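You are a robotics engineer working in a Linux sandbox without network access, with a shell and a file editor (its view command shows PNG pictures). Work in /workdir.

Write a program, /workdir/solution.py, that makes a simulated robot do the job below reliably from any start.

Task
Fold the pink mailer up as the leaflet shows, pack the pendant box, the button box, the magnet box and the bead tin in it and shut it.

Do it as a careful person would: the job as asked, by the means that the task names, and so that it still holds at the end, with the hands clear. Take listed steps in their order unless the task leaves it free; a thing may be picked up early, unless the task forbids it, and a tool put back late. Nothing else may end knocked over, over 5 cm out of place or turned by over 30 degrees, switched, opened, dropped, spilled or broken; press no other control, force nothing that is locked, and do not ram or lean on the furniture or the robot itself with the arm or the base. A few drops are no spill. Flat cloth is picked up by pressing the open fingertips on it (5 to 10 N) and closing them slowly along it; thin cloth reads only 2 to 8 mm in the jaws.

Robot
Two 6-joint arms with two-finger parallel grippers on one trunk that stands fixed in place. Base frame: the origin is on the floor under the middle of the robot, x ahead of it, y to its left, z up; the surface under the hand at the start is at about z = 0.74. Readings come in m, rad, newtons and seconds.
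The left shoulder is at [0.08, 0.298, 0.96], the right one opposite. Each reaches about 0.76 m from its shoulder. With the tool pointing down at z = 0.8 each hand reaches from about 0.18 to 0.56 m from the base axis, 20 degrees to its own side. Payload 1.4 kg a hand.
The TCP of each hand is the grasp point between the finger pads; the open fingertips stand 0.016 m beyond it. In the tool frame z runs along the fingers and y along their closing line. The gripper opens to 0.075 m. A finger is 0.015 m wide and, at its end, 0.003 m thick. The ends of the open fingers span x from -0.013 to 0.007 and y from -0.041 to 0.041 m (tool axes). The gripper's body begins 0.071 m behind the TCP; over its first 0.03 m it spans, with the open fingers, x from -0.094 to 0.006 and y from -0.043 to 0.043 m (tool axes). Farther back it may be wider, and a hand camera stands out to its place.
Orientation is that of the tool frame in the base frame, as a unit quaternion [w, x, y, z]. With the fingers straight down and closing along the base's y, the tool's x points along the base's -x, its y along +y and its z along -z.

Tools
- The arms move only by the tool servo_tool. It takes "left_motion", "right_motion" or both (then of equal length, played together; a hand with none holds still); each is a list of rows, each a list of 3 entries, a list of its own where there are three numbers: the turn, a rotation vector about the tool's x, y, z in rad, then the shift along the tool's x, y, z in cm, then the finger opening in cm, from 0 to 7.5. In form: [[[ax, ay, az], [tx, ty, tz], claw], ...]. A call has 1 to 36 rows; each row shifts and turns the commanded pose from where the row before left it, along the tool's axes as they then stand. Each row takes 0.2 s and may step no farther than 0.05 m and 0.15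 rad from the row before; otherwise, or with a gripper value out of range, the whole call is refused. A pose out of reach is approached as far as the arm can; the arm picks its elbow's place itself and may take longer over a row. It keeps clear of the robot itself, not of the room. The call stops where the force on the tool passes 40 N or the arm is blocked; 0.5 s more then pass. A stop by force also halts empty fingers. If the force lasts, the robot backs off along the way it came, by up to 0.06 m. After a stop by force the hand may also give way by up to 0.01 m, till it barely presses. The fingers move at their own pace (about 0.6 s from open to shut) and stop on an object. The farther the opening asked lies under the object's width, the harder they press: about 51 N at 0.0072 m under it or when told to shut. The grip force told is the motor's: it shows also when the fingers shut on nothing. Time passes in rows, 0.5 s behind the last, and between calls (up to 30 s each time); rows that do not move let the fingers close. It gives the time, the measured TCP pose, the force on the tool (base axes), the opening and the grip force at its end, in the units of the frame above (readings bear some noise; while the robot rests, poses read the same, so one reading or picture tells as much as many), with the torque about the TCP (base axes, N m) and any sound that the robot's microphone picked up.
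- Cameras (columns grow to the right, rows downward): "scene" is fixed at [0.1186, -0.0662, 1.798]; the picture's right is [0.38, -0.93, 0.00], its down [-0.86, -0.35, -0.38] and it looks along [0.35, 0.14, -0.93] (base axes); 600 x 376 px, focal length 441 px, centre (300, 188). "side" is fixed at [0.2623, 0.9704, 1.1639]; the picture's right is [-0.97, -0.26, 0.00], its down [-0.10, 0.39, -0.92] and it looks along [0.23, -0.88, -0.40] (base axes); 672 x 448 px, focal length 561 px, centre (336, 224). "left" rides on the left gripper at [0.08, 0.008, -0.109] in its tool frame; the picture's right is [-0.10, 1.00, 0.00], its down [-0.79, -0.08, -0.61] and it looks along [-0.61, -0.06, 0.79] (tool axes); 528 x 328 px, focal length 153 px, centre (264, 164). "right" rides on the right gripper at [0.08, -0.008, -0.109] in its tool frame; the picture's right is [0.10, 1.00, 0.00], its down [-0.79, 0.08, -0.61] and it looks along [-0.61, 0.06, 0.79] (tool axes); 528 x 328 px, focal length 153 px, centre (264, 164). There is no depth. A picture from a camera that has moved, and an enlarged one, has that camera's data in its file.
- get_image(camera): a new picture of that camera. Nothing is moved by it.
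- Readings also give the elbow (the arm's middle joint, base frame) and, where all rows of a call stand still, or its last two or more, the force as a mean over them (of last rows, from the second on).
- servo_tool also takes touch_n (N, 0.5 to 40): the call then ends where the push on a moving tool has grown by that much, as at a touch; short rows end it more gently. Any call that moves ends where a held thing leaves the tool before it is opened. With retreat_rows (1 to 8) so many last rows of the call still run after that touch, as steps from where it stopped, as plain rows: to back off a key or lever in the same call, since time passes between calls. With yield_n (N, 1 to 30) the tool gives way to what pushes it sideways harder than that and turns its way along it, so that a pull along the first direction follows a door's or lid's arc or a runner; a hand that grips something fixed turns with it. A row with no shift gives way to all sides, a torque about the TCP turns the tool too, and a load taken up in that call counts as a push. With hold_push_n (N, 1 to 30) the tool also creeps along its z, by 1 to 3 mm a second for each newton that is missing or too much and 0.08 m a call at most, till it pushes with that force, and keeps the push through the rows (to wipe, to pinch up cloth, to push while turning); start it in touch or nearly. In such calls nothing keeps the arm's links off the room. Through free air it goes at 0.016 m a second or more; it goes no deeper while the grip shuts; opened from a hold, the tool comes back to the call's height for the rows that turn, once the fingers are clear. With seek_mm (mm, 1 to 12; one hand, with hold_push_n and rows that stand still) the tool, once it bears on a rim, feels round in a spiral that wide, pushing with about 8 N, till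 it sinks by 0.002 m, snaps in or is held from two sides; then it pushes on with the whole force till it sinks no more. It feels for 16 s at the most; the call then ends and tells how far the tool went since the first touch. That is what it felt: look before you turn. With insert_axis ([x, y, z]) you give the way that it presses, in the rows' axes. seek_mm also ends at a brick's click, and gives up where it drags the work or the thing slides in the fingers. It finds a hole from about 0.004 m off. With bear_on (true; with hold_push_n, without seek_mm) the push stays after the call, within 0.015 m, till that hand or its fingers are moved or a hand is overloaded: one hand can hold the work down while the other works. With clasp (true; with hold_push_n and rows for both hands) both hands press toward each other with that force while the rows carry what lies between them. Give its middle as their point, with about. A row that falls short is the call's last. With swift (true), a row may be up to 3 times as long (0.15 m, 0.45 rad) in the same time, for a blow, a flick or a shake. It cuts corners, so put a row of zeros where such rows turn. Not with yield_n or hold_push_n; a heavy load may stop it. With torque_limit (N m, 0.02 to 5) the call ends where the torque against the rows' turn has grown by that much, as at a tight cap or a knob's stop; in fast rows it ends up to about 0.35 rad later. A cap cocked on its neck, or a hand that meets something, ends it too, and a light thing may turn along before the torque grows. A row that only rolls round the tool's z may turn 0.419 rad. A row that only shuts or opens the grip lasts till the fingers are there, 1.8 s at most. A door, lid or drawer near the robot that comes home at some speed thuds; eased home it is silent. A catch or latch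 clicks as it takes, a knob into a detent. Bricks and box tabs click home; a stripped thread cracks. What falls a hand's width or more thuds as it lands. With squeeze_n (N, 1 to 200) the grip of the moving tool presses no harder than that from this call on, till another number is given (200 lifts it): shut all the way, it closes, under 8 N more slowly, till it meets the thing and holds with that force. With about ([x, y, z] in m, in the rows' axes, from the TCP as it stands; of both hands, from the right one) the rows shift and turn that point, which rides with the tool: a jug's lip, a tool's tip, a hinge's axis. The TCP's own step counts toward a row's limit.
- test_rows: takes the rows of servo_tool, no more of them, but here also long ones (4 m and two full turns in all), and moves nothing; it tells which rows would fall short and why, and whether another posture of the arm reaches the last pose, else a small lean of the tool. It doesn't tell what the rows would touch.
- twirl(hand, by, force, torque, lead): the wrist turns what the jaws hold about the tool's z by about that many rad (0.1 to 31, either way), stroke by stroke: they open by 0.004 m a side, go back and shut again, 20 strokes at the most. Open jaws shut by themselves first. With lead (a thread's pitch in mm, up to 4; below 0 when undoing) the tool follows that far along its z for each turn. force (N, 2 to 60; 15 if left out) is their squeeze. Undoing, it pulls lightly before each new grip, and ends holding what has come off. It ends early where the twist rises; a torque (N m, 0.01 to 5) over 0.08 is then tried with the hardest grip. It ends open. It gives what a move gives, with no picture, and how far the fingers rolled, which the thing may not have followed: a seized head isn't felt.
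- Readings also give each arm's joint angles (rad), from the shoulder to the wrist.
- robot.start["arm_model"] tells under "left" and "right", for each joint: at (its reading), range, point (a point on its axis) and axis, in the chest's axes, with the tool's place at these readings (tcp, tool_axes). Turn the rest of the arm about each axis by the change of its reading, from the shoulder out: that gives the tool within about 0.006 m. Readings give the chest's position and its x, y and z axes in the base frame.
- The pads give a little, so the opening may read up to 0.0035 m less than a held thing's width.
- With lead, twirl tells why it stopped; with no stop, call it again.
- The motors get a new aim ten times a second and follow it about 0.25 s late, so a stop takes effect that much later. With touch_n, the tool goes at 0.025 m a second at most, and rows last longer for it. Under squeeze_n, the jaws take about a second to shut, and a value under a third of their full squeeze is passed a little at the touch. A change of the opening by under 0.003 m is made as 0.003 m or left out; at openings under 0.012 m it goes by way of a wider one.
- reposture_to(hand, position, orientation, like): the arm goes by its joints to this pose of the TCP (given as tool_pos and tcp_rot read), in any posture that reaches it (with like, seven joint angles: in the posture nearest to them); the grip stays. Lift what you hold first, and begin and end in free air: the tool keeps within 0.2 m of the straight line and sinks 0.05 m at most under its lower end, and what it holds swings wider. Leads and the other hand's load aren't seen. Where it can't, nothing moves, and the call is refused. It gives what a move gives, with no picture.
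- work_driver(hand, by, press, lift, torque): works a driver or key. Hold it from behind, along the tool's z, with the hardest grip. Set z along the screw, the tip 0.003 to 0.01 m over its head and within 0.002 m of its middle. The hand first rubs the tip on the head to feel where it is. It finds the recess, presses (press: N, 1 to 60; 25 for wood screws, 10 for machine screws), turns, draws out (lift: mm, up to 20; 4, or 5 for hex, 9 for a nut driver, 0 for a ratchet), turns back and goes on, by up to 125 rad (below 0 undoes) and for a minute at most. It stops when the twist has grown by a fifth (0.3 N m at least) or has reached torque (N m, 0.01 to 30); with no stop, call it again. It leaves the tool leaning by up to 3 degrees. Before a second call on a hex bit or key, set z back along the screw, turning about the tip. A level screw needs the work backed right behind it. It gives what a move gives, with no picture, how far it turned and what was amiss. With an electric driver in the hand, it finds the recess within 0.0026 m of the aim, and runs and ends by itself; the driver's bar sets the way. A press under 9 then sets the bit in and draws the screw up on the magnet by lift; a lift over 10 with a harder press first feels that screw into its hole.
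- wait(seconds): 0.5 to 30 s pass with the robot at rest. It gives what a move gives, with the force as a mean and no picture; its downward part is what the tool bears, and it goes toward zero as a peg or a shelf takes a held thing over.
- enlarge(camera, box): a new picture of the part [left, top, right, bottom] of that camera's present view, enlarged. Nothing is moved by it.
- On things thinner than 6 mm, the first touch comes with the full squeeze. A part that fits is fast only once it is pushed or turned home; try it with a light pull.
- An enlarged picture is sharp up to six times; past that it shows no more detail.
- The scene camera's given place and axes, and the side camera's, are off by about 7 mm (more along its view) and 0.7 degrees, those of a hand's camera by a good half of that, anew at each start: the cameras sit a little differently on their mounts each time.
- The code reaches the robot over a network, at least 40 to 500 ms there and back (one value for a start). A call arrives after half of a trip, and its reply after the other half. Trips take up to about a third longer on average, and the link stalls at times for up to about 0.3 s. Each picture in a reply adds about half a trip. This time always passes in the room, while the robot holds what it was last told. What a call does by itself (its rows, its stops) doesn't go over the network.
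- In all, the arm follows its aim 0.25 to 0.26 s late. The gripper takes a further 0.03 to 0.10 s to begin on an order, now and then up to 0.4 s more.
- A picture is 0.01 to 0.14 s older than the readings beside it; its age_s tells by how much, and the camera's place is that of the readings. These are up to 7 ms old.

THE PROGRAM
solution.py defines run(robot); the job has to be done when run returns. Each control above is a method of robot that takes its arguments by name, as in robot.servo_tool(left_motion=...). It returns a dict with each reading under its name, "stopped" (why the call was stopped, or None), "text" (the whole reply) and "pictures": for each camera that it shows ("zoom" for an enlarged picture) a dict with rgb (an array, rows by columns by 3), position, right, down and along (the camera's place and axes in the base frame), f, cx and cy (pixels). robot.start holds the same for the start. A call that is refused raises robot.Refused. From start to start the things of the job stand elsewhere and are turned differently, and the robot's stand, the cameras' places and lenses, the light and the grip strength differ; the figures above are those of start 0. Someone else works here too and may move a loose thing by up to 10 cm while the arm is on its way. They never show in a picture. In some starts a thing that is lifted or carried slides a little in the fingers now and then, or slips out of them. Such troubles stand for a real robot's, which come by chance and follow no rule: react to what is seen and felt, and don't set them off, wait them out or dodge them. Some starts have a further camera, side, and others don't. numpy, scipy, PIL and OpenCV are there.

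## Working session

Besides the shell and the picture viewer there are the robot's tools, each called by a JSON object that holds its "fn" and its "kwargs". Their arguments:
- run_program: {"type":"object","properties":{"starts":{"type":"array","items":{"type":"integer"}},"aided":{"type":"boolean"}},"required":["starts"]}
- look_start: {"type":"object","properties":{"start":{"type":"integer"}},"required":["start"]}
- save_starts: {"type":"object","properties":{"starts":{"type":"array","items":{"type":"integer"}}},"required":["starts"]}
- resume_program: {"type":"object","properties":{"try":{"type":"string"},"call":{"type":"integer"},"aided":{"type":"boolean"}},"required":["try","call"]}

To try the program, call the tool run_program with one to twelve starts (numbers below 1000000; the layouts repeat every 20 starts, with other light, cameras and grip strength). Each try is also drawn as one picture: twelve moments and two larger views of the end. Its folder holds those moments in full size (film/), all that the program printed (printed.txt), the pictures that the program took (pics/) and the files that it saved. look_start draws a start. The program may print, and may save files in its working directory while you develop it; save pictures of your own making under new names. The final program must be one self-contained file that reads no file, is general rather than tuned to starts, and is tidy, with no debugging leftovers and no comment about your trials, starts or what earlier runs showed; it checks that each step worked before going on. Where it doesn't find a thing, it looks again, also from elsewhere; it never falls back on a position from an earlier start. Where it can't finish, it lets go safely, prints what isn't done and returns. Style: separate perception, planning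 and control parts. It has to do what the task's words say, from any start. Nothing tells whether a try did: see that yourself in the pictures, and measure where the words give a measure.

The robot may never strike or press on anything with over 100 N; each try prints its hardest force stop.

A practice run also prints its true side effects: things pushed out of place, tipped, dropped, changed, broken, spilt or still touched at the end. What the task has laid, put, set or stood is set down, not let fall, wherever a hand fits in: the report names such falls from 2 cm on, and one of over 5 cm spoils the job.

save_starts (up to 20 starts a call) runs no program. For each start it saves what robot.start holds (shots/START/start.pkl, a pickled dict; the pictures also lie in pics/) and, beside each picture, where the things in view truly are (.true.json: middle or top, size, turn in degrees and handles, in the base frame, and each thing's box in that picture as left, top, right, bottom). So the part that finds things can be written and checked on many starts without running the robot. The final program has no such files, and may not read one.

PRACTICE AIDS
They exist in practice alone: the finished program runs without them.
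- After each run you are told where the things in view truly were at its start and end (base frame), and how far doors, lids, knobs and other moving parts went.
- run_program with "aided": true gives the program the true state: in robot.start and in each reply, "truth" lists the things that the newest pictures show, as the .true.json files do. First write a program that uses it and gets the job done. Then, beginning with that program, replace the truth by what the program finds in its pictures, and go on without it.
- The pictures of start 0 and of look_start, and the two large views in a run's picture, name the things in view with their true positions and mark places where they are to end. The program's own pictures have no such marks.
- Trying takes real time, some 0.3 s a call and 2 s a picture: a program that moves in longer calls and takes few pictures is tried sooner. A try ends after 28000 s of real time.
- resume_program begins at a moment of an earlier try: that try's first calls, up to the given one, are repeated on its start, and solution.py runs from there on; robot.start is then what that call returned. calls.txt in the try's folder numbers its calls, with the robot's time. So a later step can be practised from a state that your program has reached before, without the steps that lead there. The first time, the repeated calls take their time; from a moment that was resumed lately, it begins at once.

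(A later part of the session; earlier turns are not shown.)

View /workdir/pics/m.png

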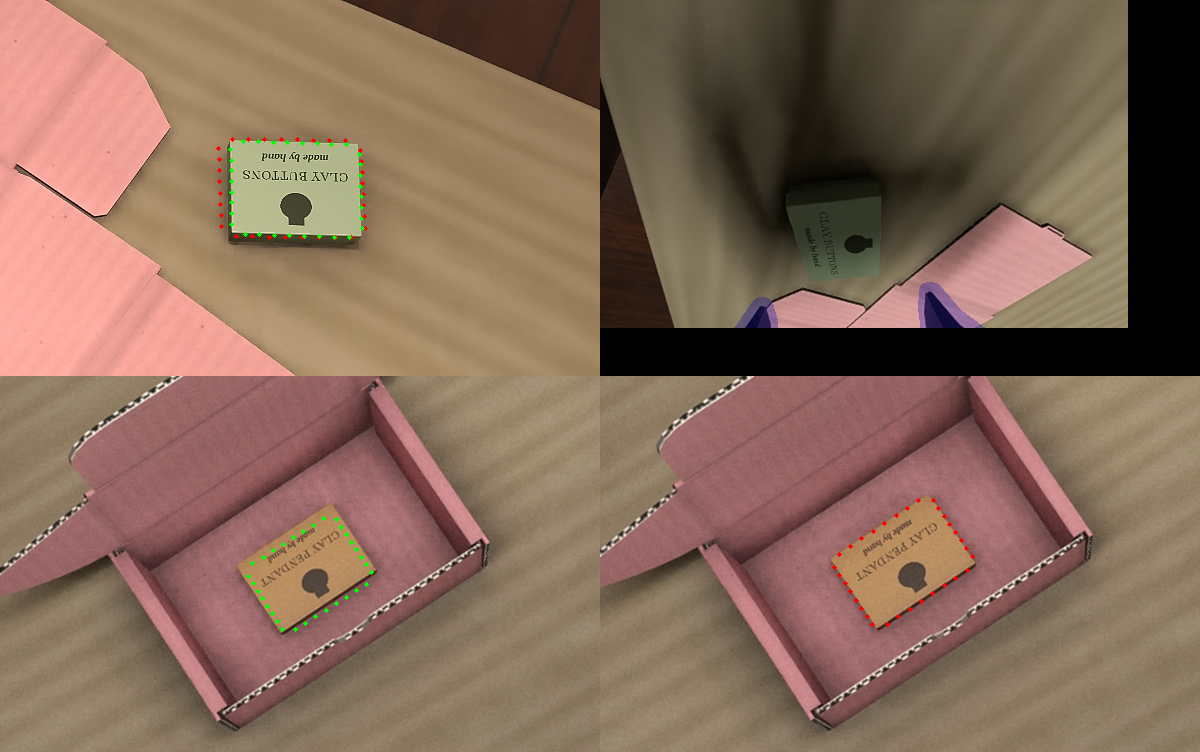

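```bash
cd /workdir && grep -l "left the tool" runs/0[3-7]*/log.txt | while read f; do echo "$f: $(grep -A1 'left the tool' $f | grep -v '^--' | cut -c1-90 | tr '\n' '|')"; done | tail -30; ls runs/070_start13 | grep -v "pkl"; cat runs/070_start13/printed.txt | tail; cat src/35_plan.py
```

```text
runs/040_start16/log.txt:    [148] stopped in row 1 (left hand): the held thing left the tool; the commanded pose is|152 t293 squeezed |l -77,13,33 lag -3,1,-1 F 0,0,0 w13 |box 0,9,1 -1 t0 | LI=124 LT=51 LID|
runs/041_start16/log.txt:    [162] stopped in row 3 (left hand): the held thing left the tool; the commanded pose is|163 t313 press 25 0 |l -86,1,11 lag -14,-22,-16 F 2,-1,24 w11 |box -4,14,5 -2 t4 | |   [170] stopped in row 4 (left hand): the held thing left the tool; the commanded pose is|171 t327 press 29 0 |l -89,-8,5 lag -14,-19,-14 F 2,-4,26 w12 |box -4,11,8 -3 t6 | LI=116 |
runs/043_start16/log.txt:    [147] stopped in row 3 (left hand): the held thing left the tool; the commanded pose is|148 t287 rolled |l -74,16,26 lag -2,-2,-2 F -1,-1,1 w15 |r 60,-53,46 lag -2,-2,0 F 1,0,-2 |   [149] stopped in row 2 (left hand): the held thing left the tool; the commanded pose is|150 t290 closed |l -76,17,22 lag -4,-4,-4 F -1,-2,2 w10 |r 61,-53,46 lag -2,-2,0 F 0,0,0 w|   [212] heard: click / stopped in row 2 (right hand): the held thing left the tool; the c|213 t415 press 16 2.0 |r 81,9,10 lag 13,-13,-16 F 0,-4,28 w13 |box -2,2,2 +0 t0 | RI=90 RT|
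runs/050_start16/log.txt:    [176] stopped in row 3 (left hand): the held thing left the tool; the commanded pose is|177 t334 rolled |l -71,17,28 lag -4,-3,-3 F 1,0,2 w16 |r 61,-52,45 lag -2,-3,1 F -1,2,0 w2|   [182] stopped in row 2 (left hand): the held thing left the tool; the commanded pose is|   [183] stopped in row 6 (left hand): the force on the tool passed its limit at 44 N (the|
runs/050_start8/log.txt:    [174] stopped in row 6 (left hand): the held thing left the tool; the commanded pose is|   [176] stopped in row 3 (left hand): the held thing left the tool; the commanded pose is|177 t333 rolled |l -71,16,27 lag -4,-2,-2 F 2,-1,0 w14 |r 62,-52,46 lag -1,-5,0 F 0,3,1 w2|   [178] stopped in row 1 (left hand): the held thing left the tool; the commanded pose is|179 t336 closed |l -74,16,20 lag -6,-3,-2 F 0,-1,0 w12 |r 61,-52,46 lag -1,-5,0 F 0,0,0 w2|
runs/052_start16/log.txt:    [180] stopped in row 6 (left hand): the held thing left the tool; the commanded pose is|   [182] stopped in row 3 (left hand): the held thing left the tool; the commanded pose is|183 t348 rolled |l -72,15,28 lag -4,-2,-3 F 1,-2,2 w14 |r 61,-53,46 lag -2,-4,0 F -1,2,2 w|
runs/053_start16/log.txt:    [226] stopped in row 2 (right hand): the held thing left the tool; the commanded pose i|   [227] stopped in row 3 (right hand): the held thing left the tool; the commanded pose i|228 t435 rolled |r 72,16,28 lag 2,-2,-3 F 1,-1,4 w15 |l -80,12,38 lag 3,2,1 F 1,1,-2 w9 |b|
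runs/058_start11/log.txt:    [238] stopped in row 2 (left hand): the held thing left the tool; the commanded pose is|239 t390 rolled |l -73,14,28 lag -2,-1,-3 F 0,-2,5 w15 |r 65,-53,46 lag -4,-5,0 F 2,1,0 w2|
runs/058_start16/log.txt:    [43] stopped in row 14 (left hand): the held thing left the tool; the commanded pose is|43 t55 brought |l -376,31,19 lag 0,0,0 F 0,0,-1 w44 | |
runs/058_start3/log.txt:    [228] stopped in row 2 (left hand): the held thing left the tool; the commanded pose is|   [229] stopped in row 2 (left hand): the held thing left the tool; the commanded pose is|230 t343 rolled |l -75,16,28 lag -2,-2,-3 F -1,-2,2 w16 |r 62,-53,46 lag -1,-5,0 F 0,0,-1 |
runs/058_start6/log.txt:    [250] stopped in row 3 (left hand): the held thing left the tool; the commanded pose is|251 t494 rolled |l -71,16,27 lag -3,-1,-2 F 0,0,4 w16 |r 65,-53,47 lag -2,-7,-1 F 1,4,1 w2|
runs/059_start10/log.txt:    [247] stopped in row 3 (left hand): the held thing left the tool; the commanded pose is|248 t382 rolled |l -75,14,28 lag -3,-2,-3 F 0,-2,4 w15 |r 58,-53,47 lag -1,-5,-1 F 0,0,1 w|   [298] stopped in row 2 (right hand): the held thing left the tool; the commanded pose i|299 t474 rolled |r 71,15,28 lag 3,-1,-3 F -1,1,3 w16 |l -80,13,40 lag 1,-1,-1 F 0,0,0 w9 ||   [300] stopped in row 1 (right hand): the held thing left the tool; the commanded pose i|303 t479 closed |r 76,16,20 lag 6,-3,-2 F -1,0,1 w9 |l -80,12,40 lag 2,-1,-1 F 1,0,0 w9 |b|
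runs/059_start11/log.txt:    [254] stopped in row 1 (left hand): the held thing left the tool; the commanded pose is|257 t415 closed |l -77,15,21 lag -5,-2,-3 F 1,-1,2 w9 |r 64,-52,46 lag -6,-7,0 F 0,0,0 w2 |   [363] stopped in row 14 (left hand): the held thing left the tool; the commanded pose i|363 t590 brought |l -104,-23,109 lag 0,0,0 F 0,1,-1 |box 2,0,2 -0 t1 | |
runs/059_start3/log.txt:    [222] stopped in row 6 (left hand): the held thing left the tool; the commanded pose is|   [224] stopped in row 3 (left hand): the held thing left the tool; the commanded pose is|225 t341 rolled |l -74,16,27 lag -3,-1,-2 F 0,-2,2 w15 |r 62,-53,45 lag -3,-6,1 F 1,-1,-1 |
runs/060_start10/log.txt:    [351] stopped in row 3 (right hand): the held thing left the tool; the commanded pose i|352 t586 rolled |r 73,18,29 lag 3,-5,-4 F 1,-2,4 w16 |l -77,10,38 lag 6,0,2 F -2,-1,0 w9 ||
runs/060_start11/log.txt:    [277] stopped in row 3 (left hand): the held thing left the tool; the commanded pose is|278 t492 rolled |l -75,13,26 lag 1,1,-1 F -2,-2,6 w15 |r 58,-56,46 lag -6,-4,0 F 3,1,3 w2 |   [357] stopped in row 2 (right hand): the held thing left the tool; the commanded pose i|358 t639 rolled |r 74,13,28 lag 0,0,-3 F 1,-3,6 w16 |l -78,12,37 lag 4,1,2 F 0,0,-2 w9 |bo|
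runs/060_start16/log.txt:    [284] stopped in row 3 (left hand): the held thing left the tool; the commanded pose is|285 t552 rolled |l -74,15,27 lag -2,-2,-2 F 1,0,2 w16 |r 60,-52,46 lag 1,-4,0 F -1,0,-2 w2|   [346] stopped in row 3 (right hand): the held thing left the tool; the commanded pose i|347 t684 rolled |r 74,15,27 lag 1,-1,-2 F -1,-2,4 w15 |l -77,10,38 lag 5,0,1 F -2,3,1 w9 ||
runs/060_start2/log.txt:    [391] stopped in row 1 (right hand): the held thing left the tool; the commanded pose i|394 t655 closed |r 77,17,22 lag 5,-4,-4 F 0,-2,0 w10 |l -77,17,37 lag 2,-1,2 F 0,0,0 w9 |b|
runs/060_start3/log.txt:    [429] stopped in row 4 (left hand): the held thing left the tool; the commanded pose is|   see 437 (455,5,-87.4) sc 0.77 miss [-0.9 -0.6] 0.4 BW=78/71 LFE=93/88 LBE=92/87 LO=53/5|
runs/060_start6/log.txt:    [275] stopped in row 6 (left hand): the held thing left the tool; the commanded pose is|277 t582 rolled |l -73,18,29 lag -4,-3,-4 F 1,1,4 w16 |r 60,-57,45 lag -3,-5,1 F 1,2,0 w2 |   [278] stopped in row 1 (left hand): the held thing left the tool; the commanded pose is|281 t587 closed |l -77,17,21 lag -5,-4,-3 F 0,-1,2 w9 |r 61,-56,45 lag -3,-5,1 F 0,1,0 w2 |   [354] stopped in row 3 (right hand): the held thing left the tool; the commanded pose i|355 t752 rolled |r 71,20,30 lag 4,-7,-5 F -2,0,2 w15 |l -77,10,39 lag 5,-1,1 F 0,0,0 w9 |b|
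runs/061_start1/log.txt:    [53] stopped in row 5 (right hand): the held thing left the tool; the commanded pose is|53 t59 brought |r 369,155,34 lag 0,0,0 F 0,2,-1 w25 | |   [293] stopped in row 6 (left hand): the held thing left the tool; the commanded pose is|   [295] stopped in row 2 (left hand): the held thing left the tool; the commanded pose is|296 t489 rolled |l -74,13,28 lag -2,0,-3 F -1,-2,6 w16 |r 61,-53,46 lag -2,-4,0 F 1,2,0 w2|   [297] stopped in row 2 (left hand): the held thing left the tool; the commanded pose is|   [298] stopped in row 1 (left hand): the held thing left the tool; the commanded pose is|301 t495 closed |l -77,15,21 lag -5,-2,-3 F 1,0,2 w12 |r 62,-53,46 lag -2,-4,0 F -1,1,0 w2|   [375] stopped in row 3 (right hand): the held thing left the tool; the commanded pose i|376 t625 rolled |r 74,21,30 lag 2,-8,-5 F 0,1,6 w14 |l -77,12,39 lag 5,-1,0 F -1,2,0 w9 |b|   [441] stopped in row 12 (left hand): the held thing left the tool; the commanded pose i|441 t715 brought |l -155,-25,90 lag 0,0,0 F -1,0,0 w27 |box 0,3,1 +1 t0 | |
runs/061_start4/log.txt:    [301] stopped in row 2 (left hand): the held thing left the tool; the commanded pose is|   [302] stopped in row 2 (left hand): the held thing left the tool; the commanded pose is|303 t449 rolled |l -74,18,28 lag -2,-2,-4 F -1,0,3 w15 |r 58,-54,46 lag -2,-4,0 F 2,-1,0 w|
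runs/061_start5/log.txt:    [276] stopped in row 6 (left hand): the held thing left the tool; the commanded pose is|   [278] stopped in row 2 (left hand): the held thing left the tool; the commanded pose is|   [279] stopped in row 2 (left hand): the held thing left the tool; the commanded pose is|280 t451 rolled |l -75,16,28 lag -1,-1,-3 F -1,-2,3 w15 |r 62,-52,45 lag -3,-3,1 F 1,-1,1 |   [355] stopped in row 2 (right hand): the held thing left the tool; the commanded pose i|   [356] stopped in row 2 (right hand): the held thing left the tool; the commanded pose i|357 t578 rolled |r 74,16,27 lag 0,-2,-2 F 0,0,6 w14 |l -79,11,40 lag 3,0,-1 F -2,0,-1 w9 ||
runs/061_start7/log.txt:    [65] stopped in row 5 (right hand): the held thing left the tool; the commanded pose is|65 t74 brought |r 288,-78,34 lag 0,0,0 F 0,-1,0 w7 | |   [281] stopped in row 3 (left hand): the held thing left the tool; the commanded pose is|282 t462 rolled |l -75,15,27 lag -3,-1,-2 F -1,-3,4 w15 |r 62,-52,45 lag -4,-4,1 F 1,0,-2 |   [389] stopped in row 2 (right hand): the held thing left the tool; the commanded pose i|   [390] stopped in row 2 (right hand): the held thing left the tool; the commanded pose i|391 t638 rolled |r 75,16,28 lag 1,-3,-3 F 0,0,5 w15 |l -77,12,39 lag 4,0,0 F 0,2,-1 w9 |bo|   [445] stopped in row 6 (left hand): the held thing left the tool; the commanded pose is|445 t712 brought |l -282,21,32 lag 0,0,0 F 0,-2,2 w20 |box -1,3,1 -1 t0 | |
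runs/061_start8/log.txt:    [291] stopped in row 3 (left hand): the held thing left the tool; the commanded pose is|292 t531 rolled |l -73,16,27 lag -3,-3,-2 F 2,1,2 w14 |r 64,-53,47 lag -1,-2,-1 F -1,1,1 w|   [370] stopped in row 2 (right hand): the held thing left the tool; the commanded pose i|371 t673 rolled |r 75,14,28 lag -2,-1,-3 F 2,-1,5 w17 |l -74,12,39 lag 5,-1,1 F 0,0,0 w9 ||   [470] stopped in row 7 (right hand): the held thing left the tool; the commanded pose i|470 t826 brought |r 242,-42,31 lag 0,0,0 F 0,2,-1 w19 |box 4,2,1 -1 t0 | |
runs/070_start0/log.txt:    [378] stopped in row 2 (right hand): the held thing left the tool; the commanded pose i|379 t548 rolled |r 74,15,29 lag 2,-1,-4 F -1,-1,7 w16 |l -76,13,39 lag 5,-1,0 F 1,3,-2 w9 |   [380] stopped in row 1 (right hand): the held thing left the tool; the commanded pose i|383 t552 closed |r 78,17,22 lag 8,-4,-4 F -2,-1,7 w12 |l -77,13,38 lag 0,0,0 F 0,1,0 w9 |b|
runs/070_start13/log.txt:    [404] stopped in row 2 (right hand): the held thing left the tool; the commanded pose i|405 t584 rolled |r 74,14,29 lag 2,-1,-4 F 0,-1,5 w17 |l -77,11,42 lag 4,-2,-3 F -3,-2,2 w9|   [440] heard: thud / stopped in row 14 (left hand): the held thing left the tool; the co|440 t627 brought |l -92,-24,108 lag 0,0,0 F 0,1,0 |box 1,0,1 -1 t0 | |   [476] stopped in row 7 (left hand): the held thing left the tool; the commanded pose is|476 t673 brought |l -339,-16,32 lag 0,0,0 F 0,1,-1 w28 |box 3,3,1 +0 t0 | |
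runs/070_start14/log.txt:    [313] stopped in row 3 (left hand): the held thing left the tool; the commanded pose is|314 t491 rolled |l -75,17,27 lag -1,-2,-2 F -1,-1,5 w15 |r 59,-53,45 lag -2,-3,1 F 0,3,-2 |   [389] stopped in row 6 (right hand): the held thing left the tool; the commanded pose i|   [391] stopped in row 2 (right hand): the held thing left the tool; the commanded pose i|392 t628 rolled |r 73,15,27 lag 1,-2,-2 F 1,-1,3 w17 |l -78,11,38 lag 4,0,1 F -1,0,1 w9 |b|
runs/070_start15/log.txt:    [318] stopped in row 3 (left hand): the held thing left the tool; the commanded pose is|319 t600 rolled |l -74,15,27 lag -2,-1,-2 F 1,-1,4 w15 |r 60,-52,44 lag -3,-2,2 F -1,3,-2 |
runs/070_start32/log.txt:    [284] stopped in row 1 (left hand): the held thing left the tool; the commanded pose is|287 t452 closed |l -78,16,21 lag -7,-3,-3 F 0,-1,1 w11 |r 62,-51,46 lag 0,0,0 F -1,0,0 w2 |   [359] stopped in row 2 (right hand): the held thing left the tool; the commanded pose i|360 t580 rolled |r 72,15,28 lag 1,-1,-3 F 1,-1,5 w16 |l -78,12,38 lag 4,1,1 F 0,2,0 w9 |bo|   [457] stopped in row 13 (right hand): the held thing left the tool; the commanded pose |457 t721 brought |r 131,-26,109 lag 0,0,0 F 1,-2,-1 w18 |box 2,1,1 -0 t0 | |
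calls.txt
film
film.png
log.txt
pics
printed.txt
solution.py


# ----------------------------------------------------------------------------
# Planning: where a hand has to be, for a mailer in a given state. Places and
# directions are written in the mailer's frame.
# ----------------------------------------------------------------------------

FRONTWARD = (0, -1, 0)


def offset(box, pose, by, w=None):
    return shifted(pose, box.direction(by), w)


def backed(pose, distance, w=None):
    """The pose drawn back along the fingers."""
    return shifted(pose, -distance * pose.R[:, 2], w)


def at_rest(box, hand):
    """Beside the mailer, where the hand's camera sees all of it."""
    return over_table(hand, max(box.origin[0] - 60, 320), 280, 185, 20, 15, 10)._replace(w=0.0)


def in_place(box, x):
    """The mailer square in front of the robot, with its lid away."""
    return Mailer((x, 0, TABLE), -90, box.folds)


def is_near(box, goal, shift, swing):
    return np.linalg.norm(box.origin - goal.origin) < shift and abs(wrap(box.yaw - goal.yaw)) < swing


def pinning(box, hand, x, y, lean, forward):
    """Shut fingers on the flat card, leaning toward the hand's own side."""
    return box.tool((x, y, BOARD), (-SIDE[hand] * tan(lean), tan(forward), -1), FRONTWARD)


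def on_handle(box, w=0.0, slope=0.0):
    """The left hand astride the creased inner wall, with the blank raised by slope about its right end."""
    raised = box.folded({"left inner": max(box.folds["left inner"], 30)})
    pose = raised.tool((-216, 24, BOARD / 2), (1, 0, 0), FRONTWARD, w, panel="left inner")
    return moved(nudge(np.r_[0, 0, 0, box.direction((0, slope, 0))], box.world((INNER_EDGE, 0, 0))), pose)


def on_ear(box, wall, angle, bend, w=0.0, lower=None):
    """The right hand astride an ear that is bent against its wall. lower: the gap to the finger beneath."""
    side, skew, y = (1, 15, 88) if wall == "back" else (-1, 28, 98)
    ear = f"right {wall} ear"
    tip = (101, side * y, BOARD / 2 + (0 if lower is None else w / 2 - lower))
    return box.folded({wall: angle, ear: bend}).tool(tip, (-cos(skew), -side * sin(skew), 0), FRONTWARD, w, panel=ear)


def behind_back_wall(box, a):
    """The right hand's shut fingers behind the lid, and from 130 degrees on behind the wall itself."""
    r = np.interp(a, (100, 118, 132), (198, 150, 66))
    gap = max(4.5, 27 * cos(a) + 6 * sin(a))
    tip = (np.interp(a, (70, 100), (30, -10)), FRONT + r * cos(a) + gap * sin(a), max(BOARD / 2 + r * sin(a) - gap * cos(a), 10))
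    return box.tool(tip, (np.interp(a, (100, 135), (-1, -0.6)), np.interp(a, (90, 125, 145), (0.25, -0.35, -0.25)), -0.7), FRONTWARD)


def height_over_wall(box, wall, a, point):
    """How far a point lies outside the middle of a wall that is folded by a."""
    return BOARD / 2 - apply(np.linalg.inv(box.folded({wall: a}).panel_frames()[wall]), point)[2]


def against_wing(box, hand, a, way):
    """Shut fingers against a flat wing, with the back wall at a: behind it (way 1) or in front of it (way -1)."""
    s, gap = SIDE[hand], 8 if way > 0 else -5
    return box.tool((s * 112, FRONT + 134 * cos(a) + gap * sin(a), 134 * sin(a) - gap * cos(a)), (-s, 0.15, -0.6), -UP)


def before_front_wall(box, a, tilt=30.0):
    """The right hand's shut fingers against the front wall: its edge rides up their flank, then their tip pushes."""
    if a < 90 - tilt:
        y, z = -FRONT - WALL * cos(a) + 22 * sin(tilt) - 8 * cos(tilt), WALL * sin(a) - 22 * cos(tilt) - 8 * sin(tilt)
    else:
        r = np.interp(a, (70, 100), (56, 65))
        y, z = -FRONT - r * cos(a) - 4.5 * sin(a), BOARD / 2 + r * sin(a) - 4.5 * cos(a)
    return box.tool((-45, y, max(z, 8)), (-0.25, tan(tilt), -1), (1, 0, 0))


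def on_front_wall(box, hand, w=0.0, a=88.0, x=62.0, lean=30.0):
    """A hand astride the upright front wall."""
    s = SIDE[hand]
    return box.folded({"front": a}).tool((s * x, -RIM + 34, BOARD / 2), (-s * sin(lean), cos(lean), 0), (s, 0, 0), w, panel="front")


def ear_point(box, hand, wall, a, gap, height):
    """A point just outside an ear that is folded by a, in the mailer's frame."""
    ear = f"{hand} {wall} ear"
    flat = (SIDE[hand] * (EAR_FOLD + 35), (FRONT + height) * (1 if wall == "back" else -1), BOARD / 2 - gap)
    return box.local(apply(box.folded({ear: a}).panel_frames()[ear], flat))


def under_wing(box, hand, a, gap=6.0):
    """Shut fingers that come in from the side, below the lid's wing, to start a back ear."""
    s, swing, pitch = SIDE[hand], np.interp(a, (0, 50, 100), (0, 12, 35)), np.interp(box.folds[hand + " inner"], (36, 52), (46, 51))
    return box.tool(ear_point(box, hand, "back", a, gap, 14), (-s * cos(swing), sin(swing), -tan(pitch)), (-s * sin(swing), -cos(swing), 0))


def outside_ear(box, hand, wall, a, gap=0.0):
    """Shut fingers that come from above and push an ear round."""
    s = SIDE[hand]
    forward = 24 if wall == "back" else np.interp(a, (0, 140), (14, -4))
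    tip = ear_point(box, hand, wall, a, gap + np.interp(a, (0, 90, 150), (5, 7, 5)), 13 if wall == "back" else 18)
    return box.tool(tip, (-s * tan(38), tan(forward), -1), (s, 0, 0))


def with_side(box, hand, outer, fold):
    """The mailer with an outer wall raised, and the two folds above it bent by fold in all."""
    top = np.interp(fold, (35, 100, 180), (0, 25, 90))
    return box.folded({hand + " outer": outer, hand + " top": top, hand + " inner": fold - top})


def on_inner(box, hand, outer, fold, w=0.0):
    """A hand astride the free edge of an inner wall."""
    s = SIDE[hand]
    return with_side(box, hand, outer, fold).tool((s * 216, -12, BOARD / 2), (-s, 0.36, 0), FRONTWARD, w, panel=hand + " inner")


def scooping(box, hand, outer):
    """An open hand with one fingertip on the outer wall. The other finger turns the inner wall over."""
    s = SIDE[hand]
    lean, forward, w, y = (np.interp(outer, (45, 90), values) for values in ((58, 27), (10, 27), (62, 67), (-10, 4)))
    tip = (s * (SIDE_FOLD + 56 * cos(outer) + 3 * sin(outer)), y, BOARD / 2 + 56 * sin(outer) - 3 * cos(outer))
    return box.tool(tip, (-s * tan(lean), tan(forward) / cos(lean), -1), FRONTWARD, w, -s)


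def squeezing(box, hand, fold):
    """One finger on the upright outer wall, the other on the inner wall as that comes down."""
    s, lean = SIDE[hand], np.interp(fold, (90, 110, 180), (25, 22, 0))
    flat = (s * (INNER_FOLD + 54), 9, -np.interp(fold, (90, 160), (2.5, 0)))
    tip = box.local(apply(with_side(box, hand, 90, fold).panel_frames()[hand + " inner"], flat))
    return box.tool(tip, (-s * tan(lean), tan(29), -1), FRONTWARD, (SIDE_FOLD + 2 - s * tip[0]) / cos(lean), s)


def on_side_wall(box, hand, w=0.0, y=-8.0, forward=26.0, z=38.0):
    """A hand astride a finished side wall."""
    return box.tool((SIDE[hand] * EAR_FOLD, y, z), (0, tan(forward), -1), FRONTWARD, w)


def over_side_wall(box, hand, w, z, roll=0.0):
    """A hand astride a rolled side wall, leaning so that its palm can bear on the top. roll turns the fingertips outward."""
    s = SIDE[hand]
    return moved(nudge(np.r_[0, 0, 0, box.direction((0, -s * roll, 0))], box.world((s * EAR_FOLD, 0, 81))), on_side_wall(box, hand, w, 13, 32, z))


def on_tuck(box, hand, w=0.0):
    """A hand astride a corner of the tuck flap."""
    s, lean = SIDE[hand], max(72 - box.folds["back"] - box.folds["lid"] - box.folds["tuck"], 0)
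    tip, pointing, camera = (s * 40, TUCK_FOLD + 42, BOARD / 2), (-s * cos(20), -sin(20) * cos(lean), -sin(20) * sin(lean)), (0, -cos(lean), -sin(lean))
    return box.tool(tip, pointing, camera, w, panel="tuck")


def round_wing(box, hand, a, behind=0.0):
    """One finger behind the lid, the other on a wing that is folded by a."""
    s, reach, gap = SIDE[hand], 46, np.interp(a, (0, 90, 160), (4.5, 2.5, 1.5))
    out, ahead = reach * cos(a) + gap * sin(a), BOARD / 2 + reach * sin(a) - gap * cos(a)
    return box.tool((s * (WING_FOLD + out), 184, ahead - behind), (-s, -0.45, 0), (0, -1, 0), max(ahead + 1, 0), s, panel="lid")


def on_rim(box, hand):
    """Shut fingers on top of a side wall, clear of the lid and its wings."""
    s = SIDE[hand]
    return box.tool((s * 78.5, -18, 81), (-s * tan(33), tan(15), -1), FRONTWARD)


def over_ridge(box, hand, tilt, gap=0.0):
    """One finger on the tuck flap and the other behind the lid."""
    s, frames = SIDE[hand], box.panel_frames()
    front = box.local(apply(frames["tuck"], (s * 25, TUCK_FOLD + 46, -1 - gap)))
    to_lid = np.linalg.inv(frames["lid"]) @ box.frame()
    w = -(apply(to_lid, front)[2] + 1 + gap) / (to_lid[2, :3] @ vec(0, cos(tilt), sin(tilt)))
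    return box.tool(front, (-s * tan(32), sin(tilt), -cos(tilt)), (s, 0, 0), np.clip(w, 40, 74), s)


def on_lid(box, hand, lid, back=34.0):
    """The rear finger on the lid, which is folded by so much, this far from the tuck's fold."""
    s, tilt, w = SIDE[hand], np.interp(lid, (62, 70, 90), (27, 12, -8)), np.interp(lid, (62, 70), (56, 74))
    tip = box.local(apply(with_lid(box, lid, 90).panel_frames()["lid"], (s * 25, TUCK_FOLD - back, -1)))
    return box.tool(tip, (-s * tan(32), sin(tilt), -cos(tilt)), (s, 0, 0), w, -s)


def with_lid(box, lid, tuck):
    return box.folded({"back": 89, "lid": lid, "tuck": tuck})


# ---- the things to pack. These places are in the base frame.

LEAN = 26.0  # with which the wedge of the fingers fits between the front wall and the lid
HOVER = 50.0
LOOKOUTS = ((230, 500, 200, 0, 0, 30), (260, 110, 150, 25, 0, 70), (420, 460, 170, 0, 10, 0))


def over_table(hand, x, y, z, lean, forward, roll):
    """An open hand, y to its own side and z over the table, that leans to that side and has its camera rolled to it."""
    s = SIDE[hand]
    return Pose(vec(x, -s * y, TABLE + z), axes((tan(forward), s * tan(lean), -1), (-cos(roll), -s * sin(roll), 0)), 75.0)


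def on_item(xy, heading, lean, z=TABLE + 3.5, w=75.0):
    """A hand that points down and toward the heading, with its fingertips either side of an item."""
    ahead = vec(cos(heading), sin(heading), 0)
    R = axes(ahead * sin(lean) - UP * cos(lean), -ahead)
    return Pose(vec(*xy, z) - R @ FINGERTIP, R, w)


def bearing(hand, xy):
    return np.degrees(np.arctan2(*(xy - shoulder(hand)[:2])[::-1]))


def touches(box, hand, pose, margin=8.0):
    """Whether a hand that comes down to this pose would meet the mailer's raised panels."""
    edges = outline_points(box.panel_frames())
    edges = edges[edges[:, 2] > TABLE + 10]
    points = (np.concatenate([edges - z * UP for z in range(0, 100, 20)]) - pose.p) @ pose.R
    hulls = [ConvexHull(piece).equations for piece in gripper_solids(hand, pose.w)]
    return any(((points @ hull[:, :3].T + hull[:, 3]).max(1) < margin).any() for hull in hulls)


def grasps(hand, item, others, leans):
    """The ways to take an item, as heading, lean and width, the handiest first."""
    outward, ways = bearing(hand, item.xy), []
    for k in range(12 if item.name == "bead tin" else 4):
        heading = wrap(outward + 30 * k if item.name == "bead tin" else item.yaw + 90 * k)
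        width = ITEMS[item.name][1 - k % 2]
        for lean in leans:
            pose = on_item(item.xy, heading, lean)
            leeway = min(joints_for(hand, shifted(pose, z * UP))[1] for z in (0, HOVER))
            gap = min([np.linalg.norm(fingertip(pose, finger)[:2] - other.xy) for finger in (1, -1) for other in others] + [50])
            if leeway > 3:
                cost = abs(wrap(heading - outward)) / 45 + (width - 44) / 16 + abs(lean - LEAN) / 15 + max(13 - leeway, 0) / 5 + (50 - gap) / 4
                ways.append((cost, heading, lean, width))
    return [way[1:] for way in sorted(ways)]


def into_box(box, hand, level, depth):
    """The way of a hand from beside the mailer to just over the stack. Its fingertips are depth above the item's underside."""
    s, top = SIDE[hand], BOARD + level * ITEM_HEIGHT
    places = ((s * 175, -25, 28), (s * 150, -25, WALL + 26), (0, -20, WALL + 26), (0, 0, WALL + 20), (0, 0, max(top + 10, 30)))
    return [on_item(box.world(place)[:2], box.yaw + 90, LEAN, TABLE + place[2] + depth, 0) for place in places]


def slide_stages(start, goal, count):
    """The flat blank on its way, turning about its hub."""
    stages = []
    for share in np.linspace(0, 1, count):
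        yaw = start.yaw + share * wrap(goal.yaw - start.yaw)
        hub = start.world(HUB) + share * (goal.world(HUB) - start.world(HUB))
        stages.append(Mailer(hub - turn(yaw * UP) @ HUB, yaw, start.folds))
    return stages


def next_stroke(box, goal):
    """As far toward the goal as the hands can turn the blank at one go."""
    swing = wrap(goal.yaw - box.yaw)
    yaw = box.yaw + swing / np.ceil(abs(swing) / 50 + 1e-6)
    return Mailer(goal.world(HUB) - turn(yaw * UP) @ HUB, yaw, box.folds)


def finger_spot(hand, stages, edge):
    """The point of the blank by which a hand best drags it through these stages."""
    grid = np.stack(np.meshgrid(np.arange(-230, 231, 10.0), np.arange(-120, 291, 10.0)), -1).reshape(-1, 2)
    spots = vec(*[(*p, BOARD) for p in grid if any(cv2.pointPolygonTest(panel.outline.astype(np.float32), tuple(p), True) > 11 for panel in PANELS.values())])
    places = np.array([stage.world(spots) for stage in stages])
    ideal = np.array([(min(stage.world(HUB)[0], 400), stage.world(HUB)[1] - 150 * SIDE[hand]) for stage in stages])
    awkward = np.linalg.norm(places[..., :2] - ideal[:, None], axis=-1) + 4 * np.maximum(max(edge + 30, 280) - places[..., 0], 0)
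    return spots[awkward.max(0).argmin()]


def clearance(table, box, goal):
    """For each cell of the map, its distance from where the mailer passes or the hands work on it."""
    used = (np.abs(table.y) < 315).astype(np.uint8)
    for _ in range(4):
        for stage in slide_stages(box, next_stroke(box, goal), 12):
            for corners in stage.corners():
                cv2.fillPoly(used, [np.transpose(table.cells(corners[:, :2])[::-1]).astype(np.int32)], 1)
        box = stage
    return ndimage.distance_transform_edt(used == 0) * table.cell


def parking_spot(table, clear, hand, others):
    """A bare place at the hand's side, out of the mailer's way."""
    def distance(xy):
        return np.linalg.norm(table.places - xy, axis=-1)

    bare = table.shown & ~table.taken | np.any([distance(spot) < 50 for spot in table.spots], 0)
    room = np.min([ndimage.distance_transform_edt(bare) * table.cell - 50, clear - 60] + [distance(other.xy) - 105 for other in others], 0)
    return table.places[np.unravel_index((distance((440, -380 * SIDE[hand])) + 10 * np.maximum(-room, 0)).argmin(), room.shape)]
```

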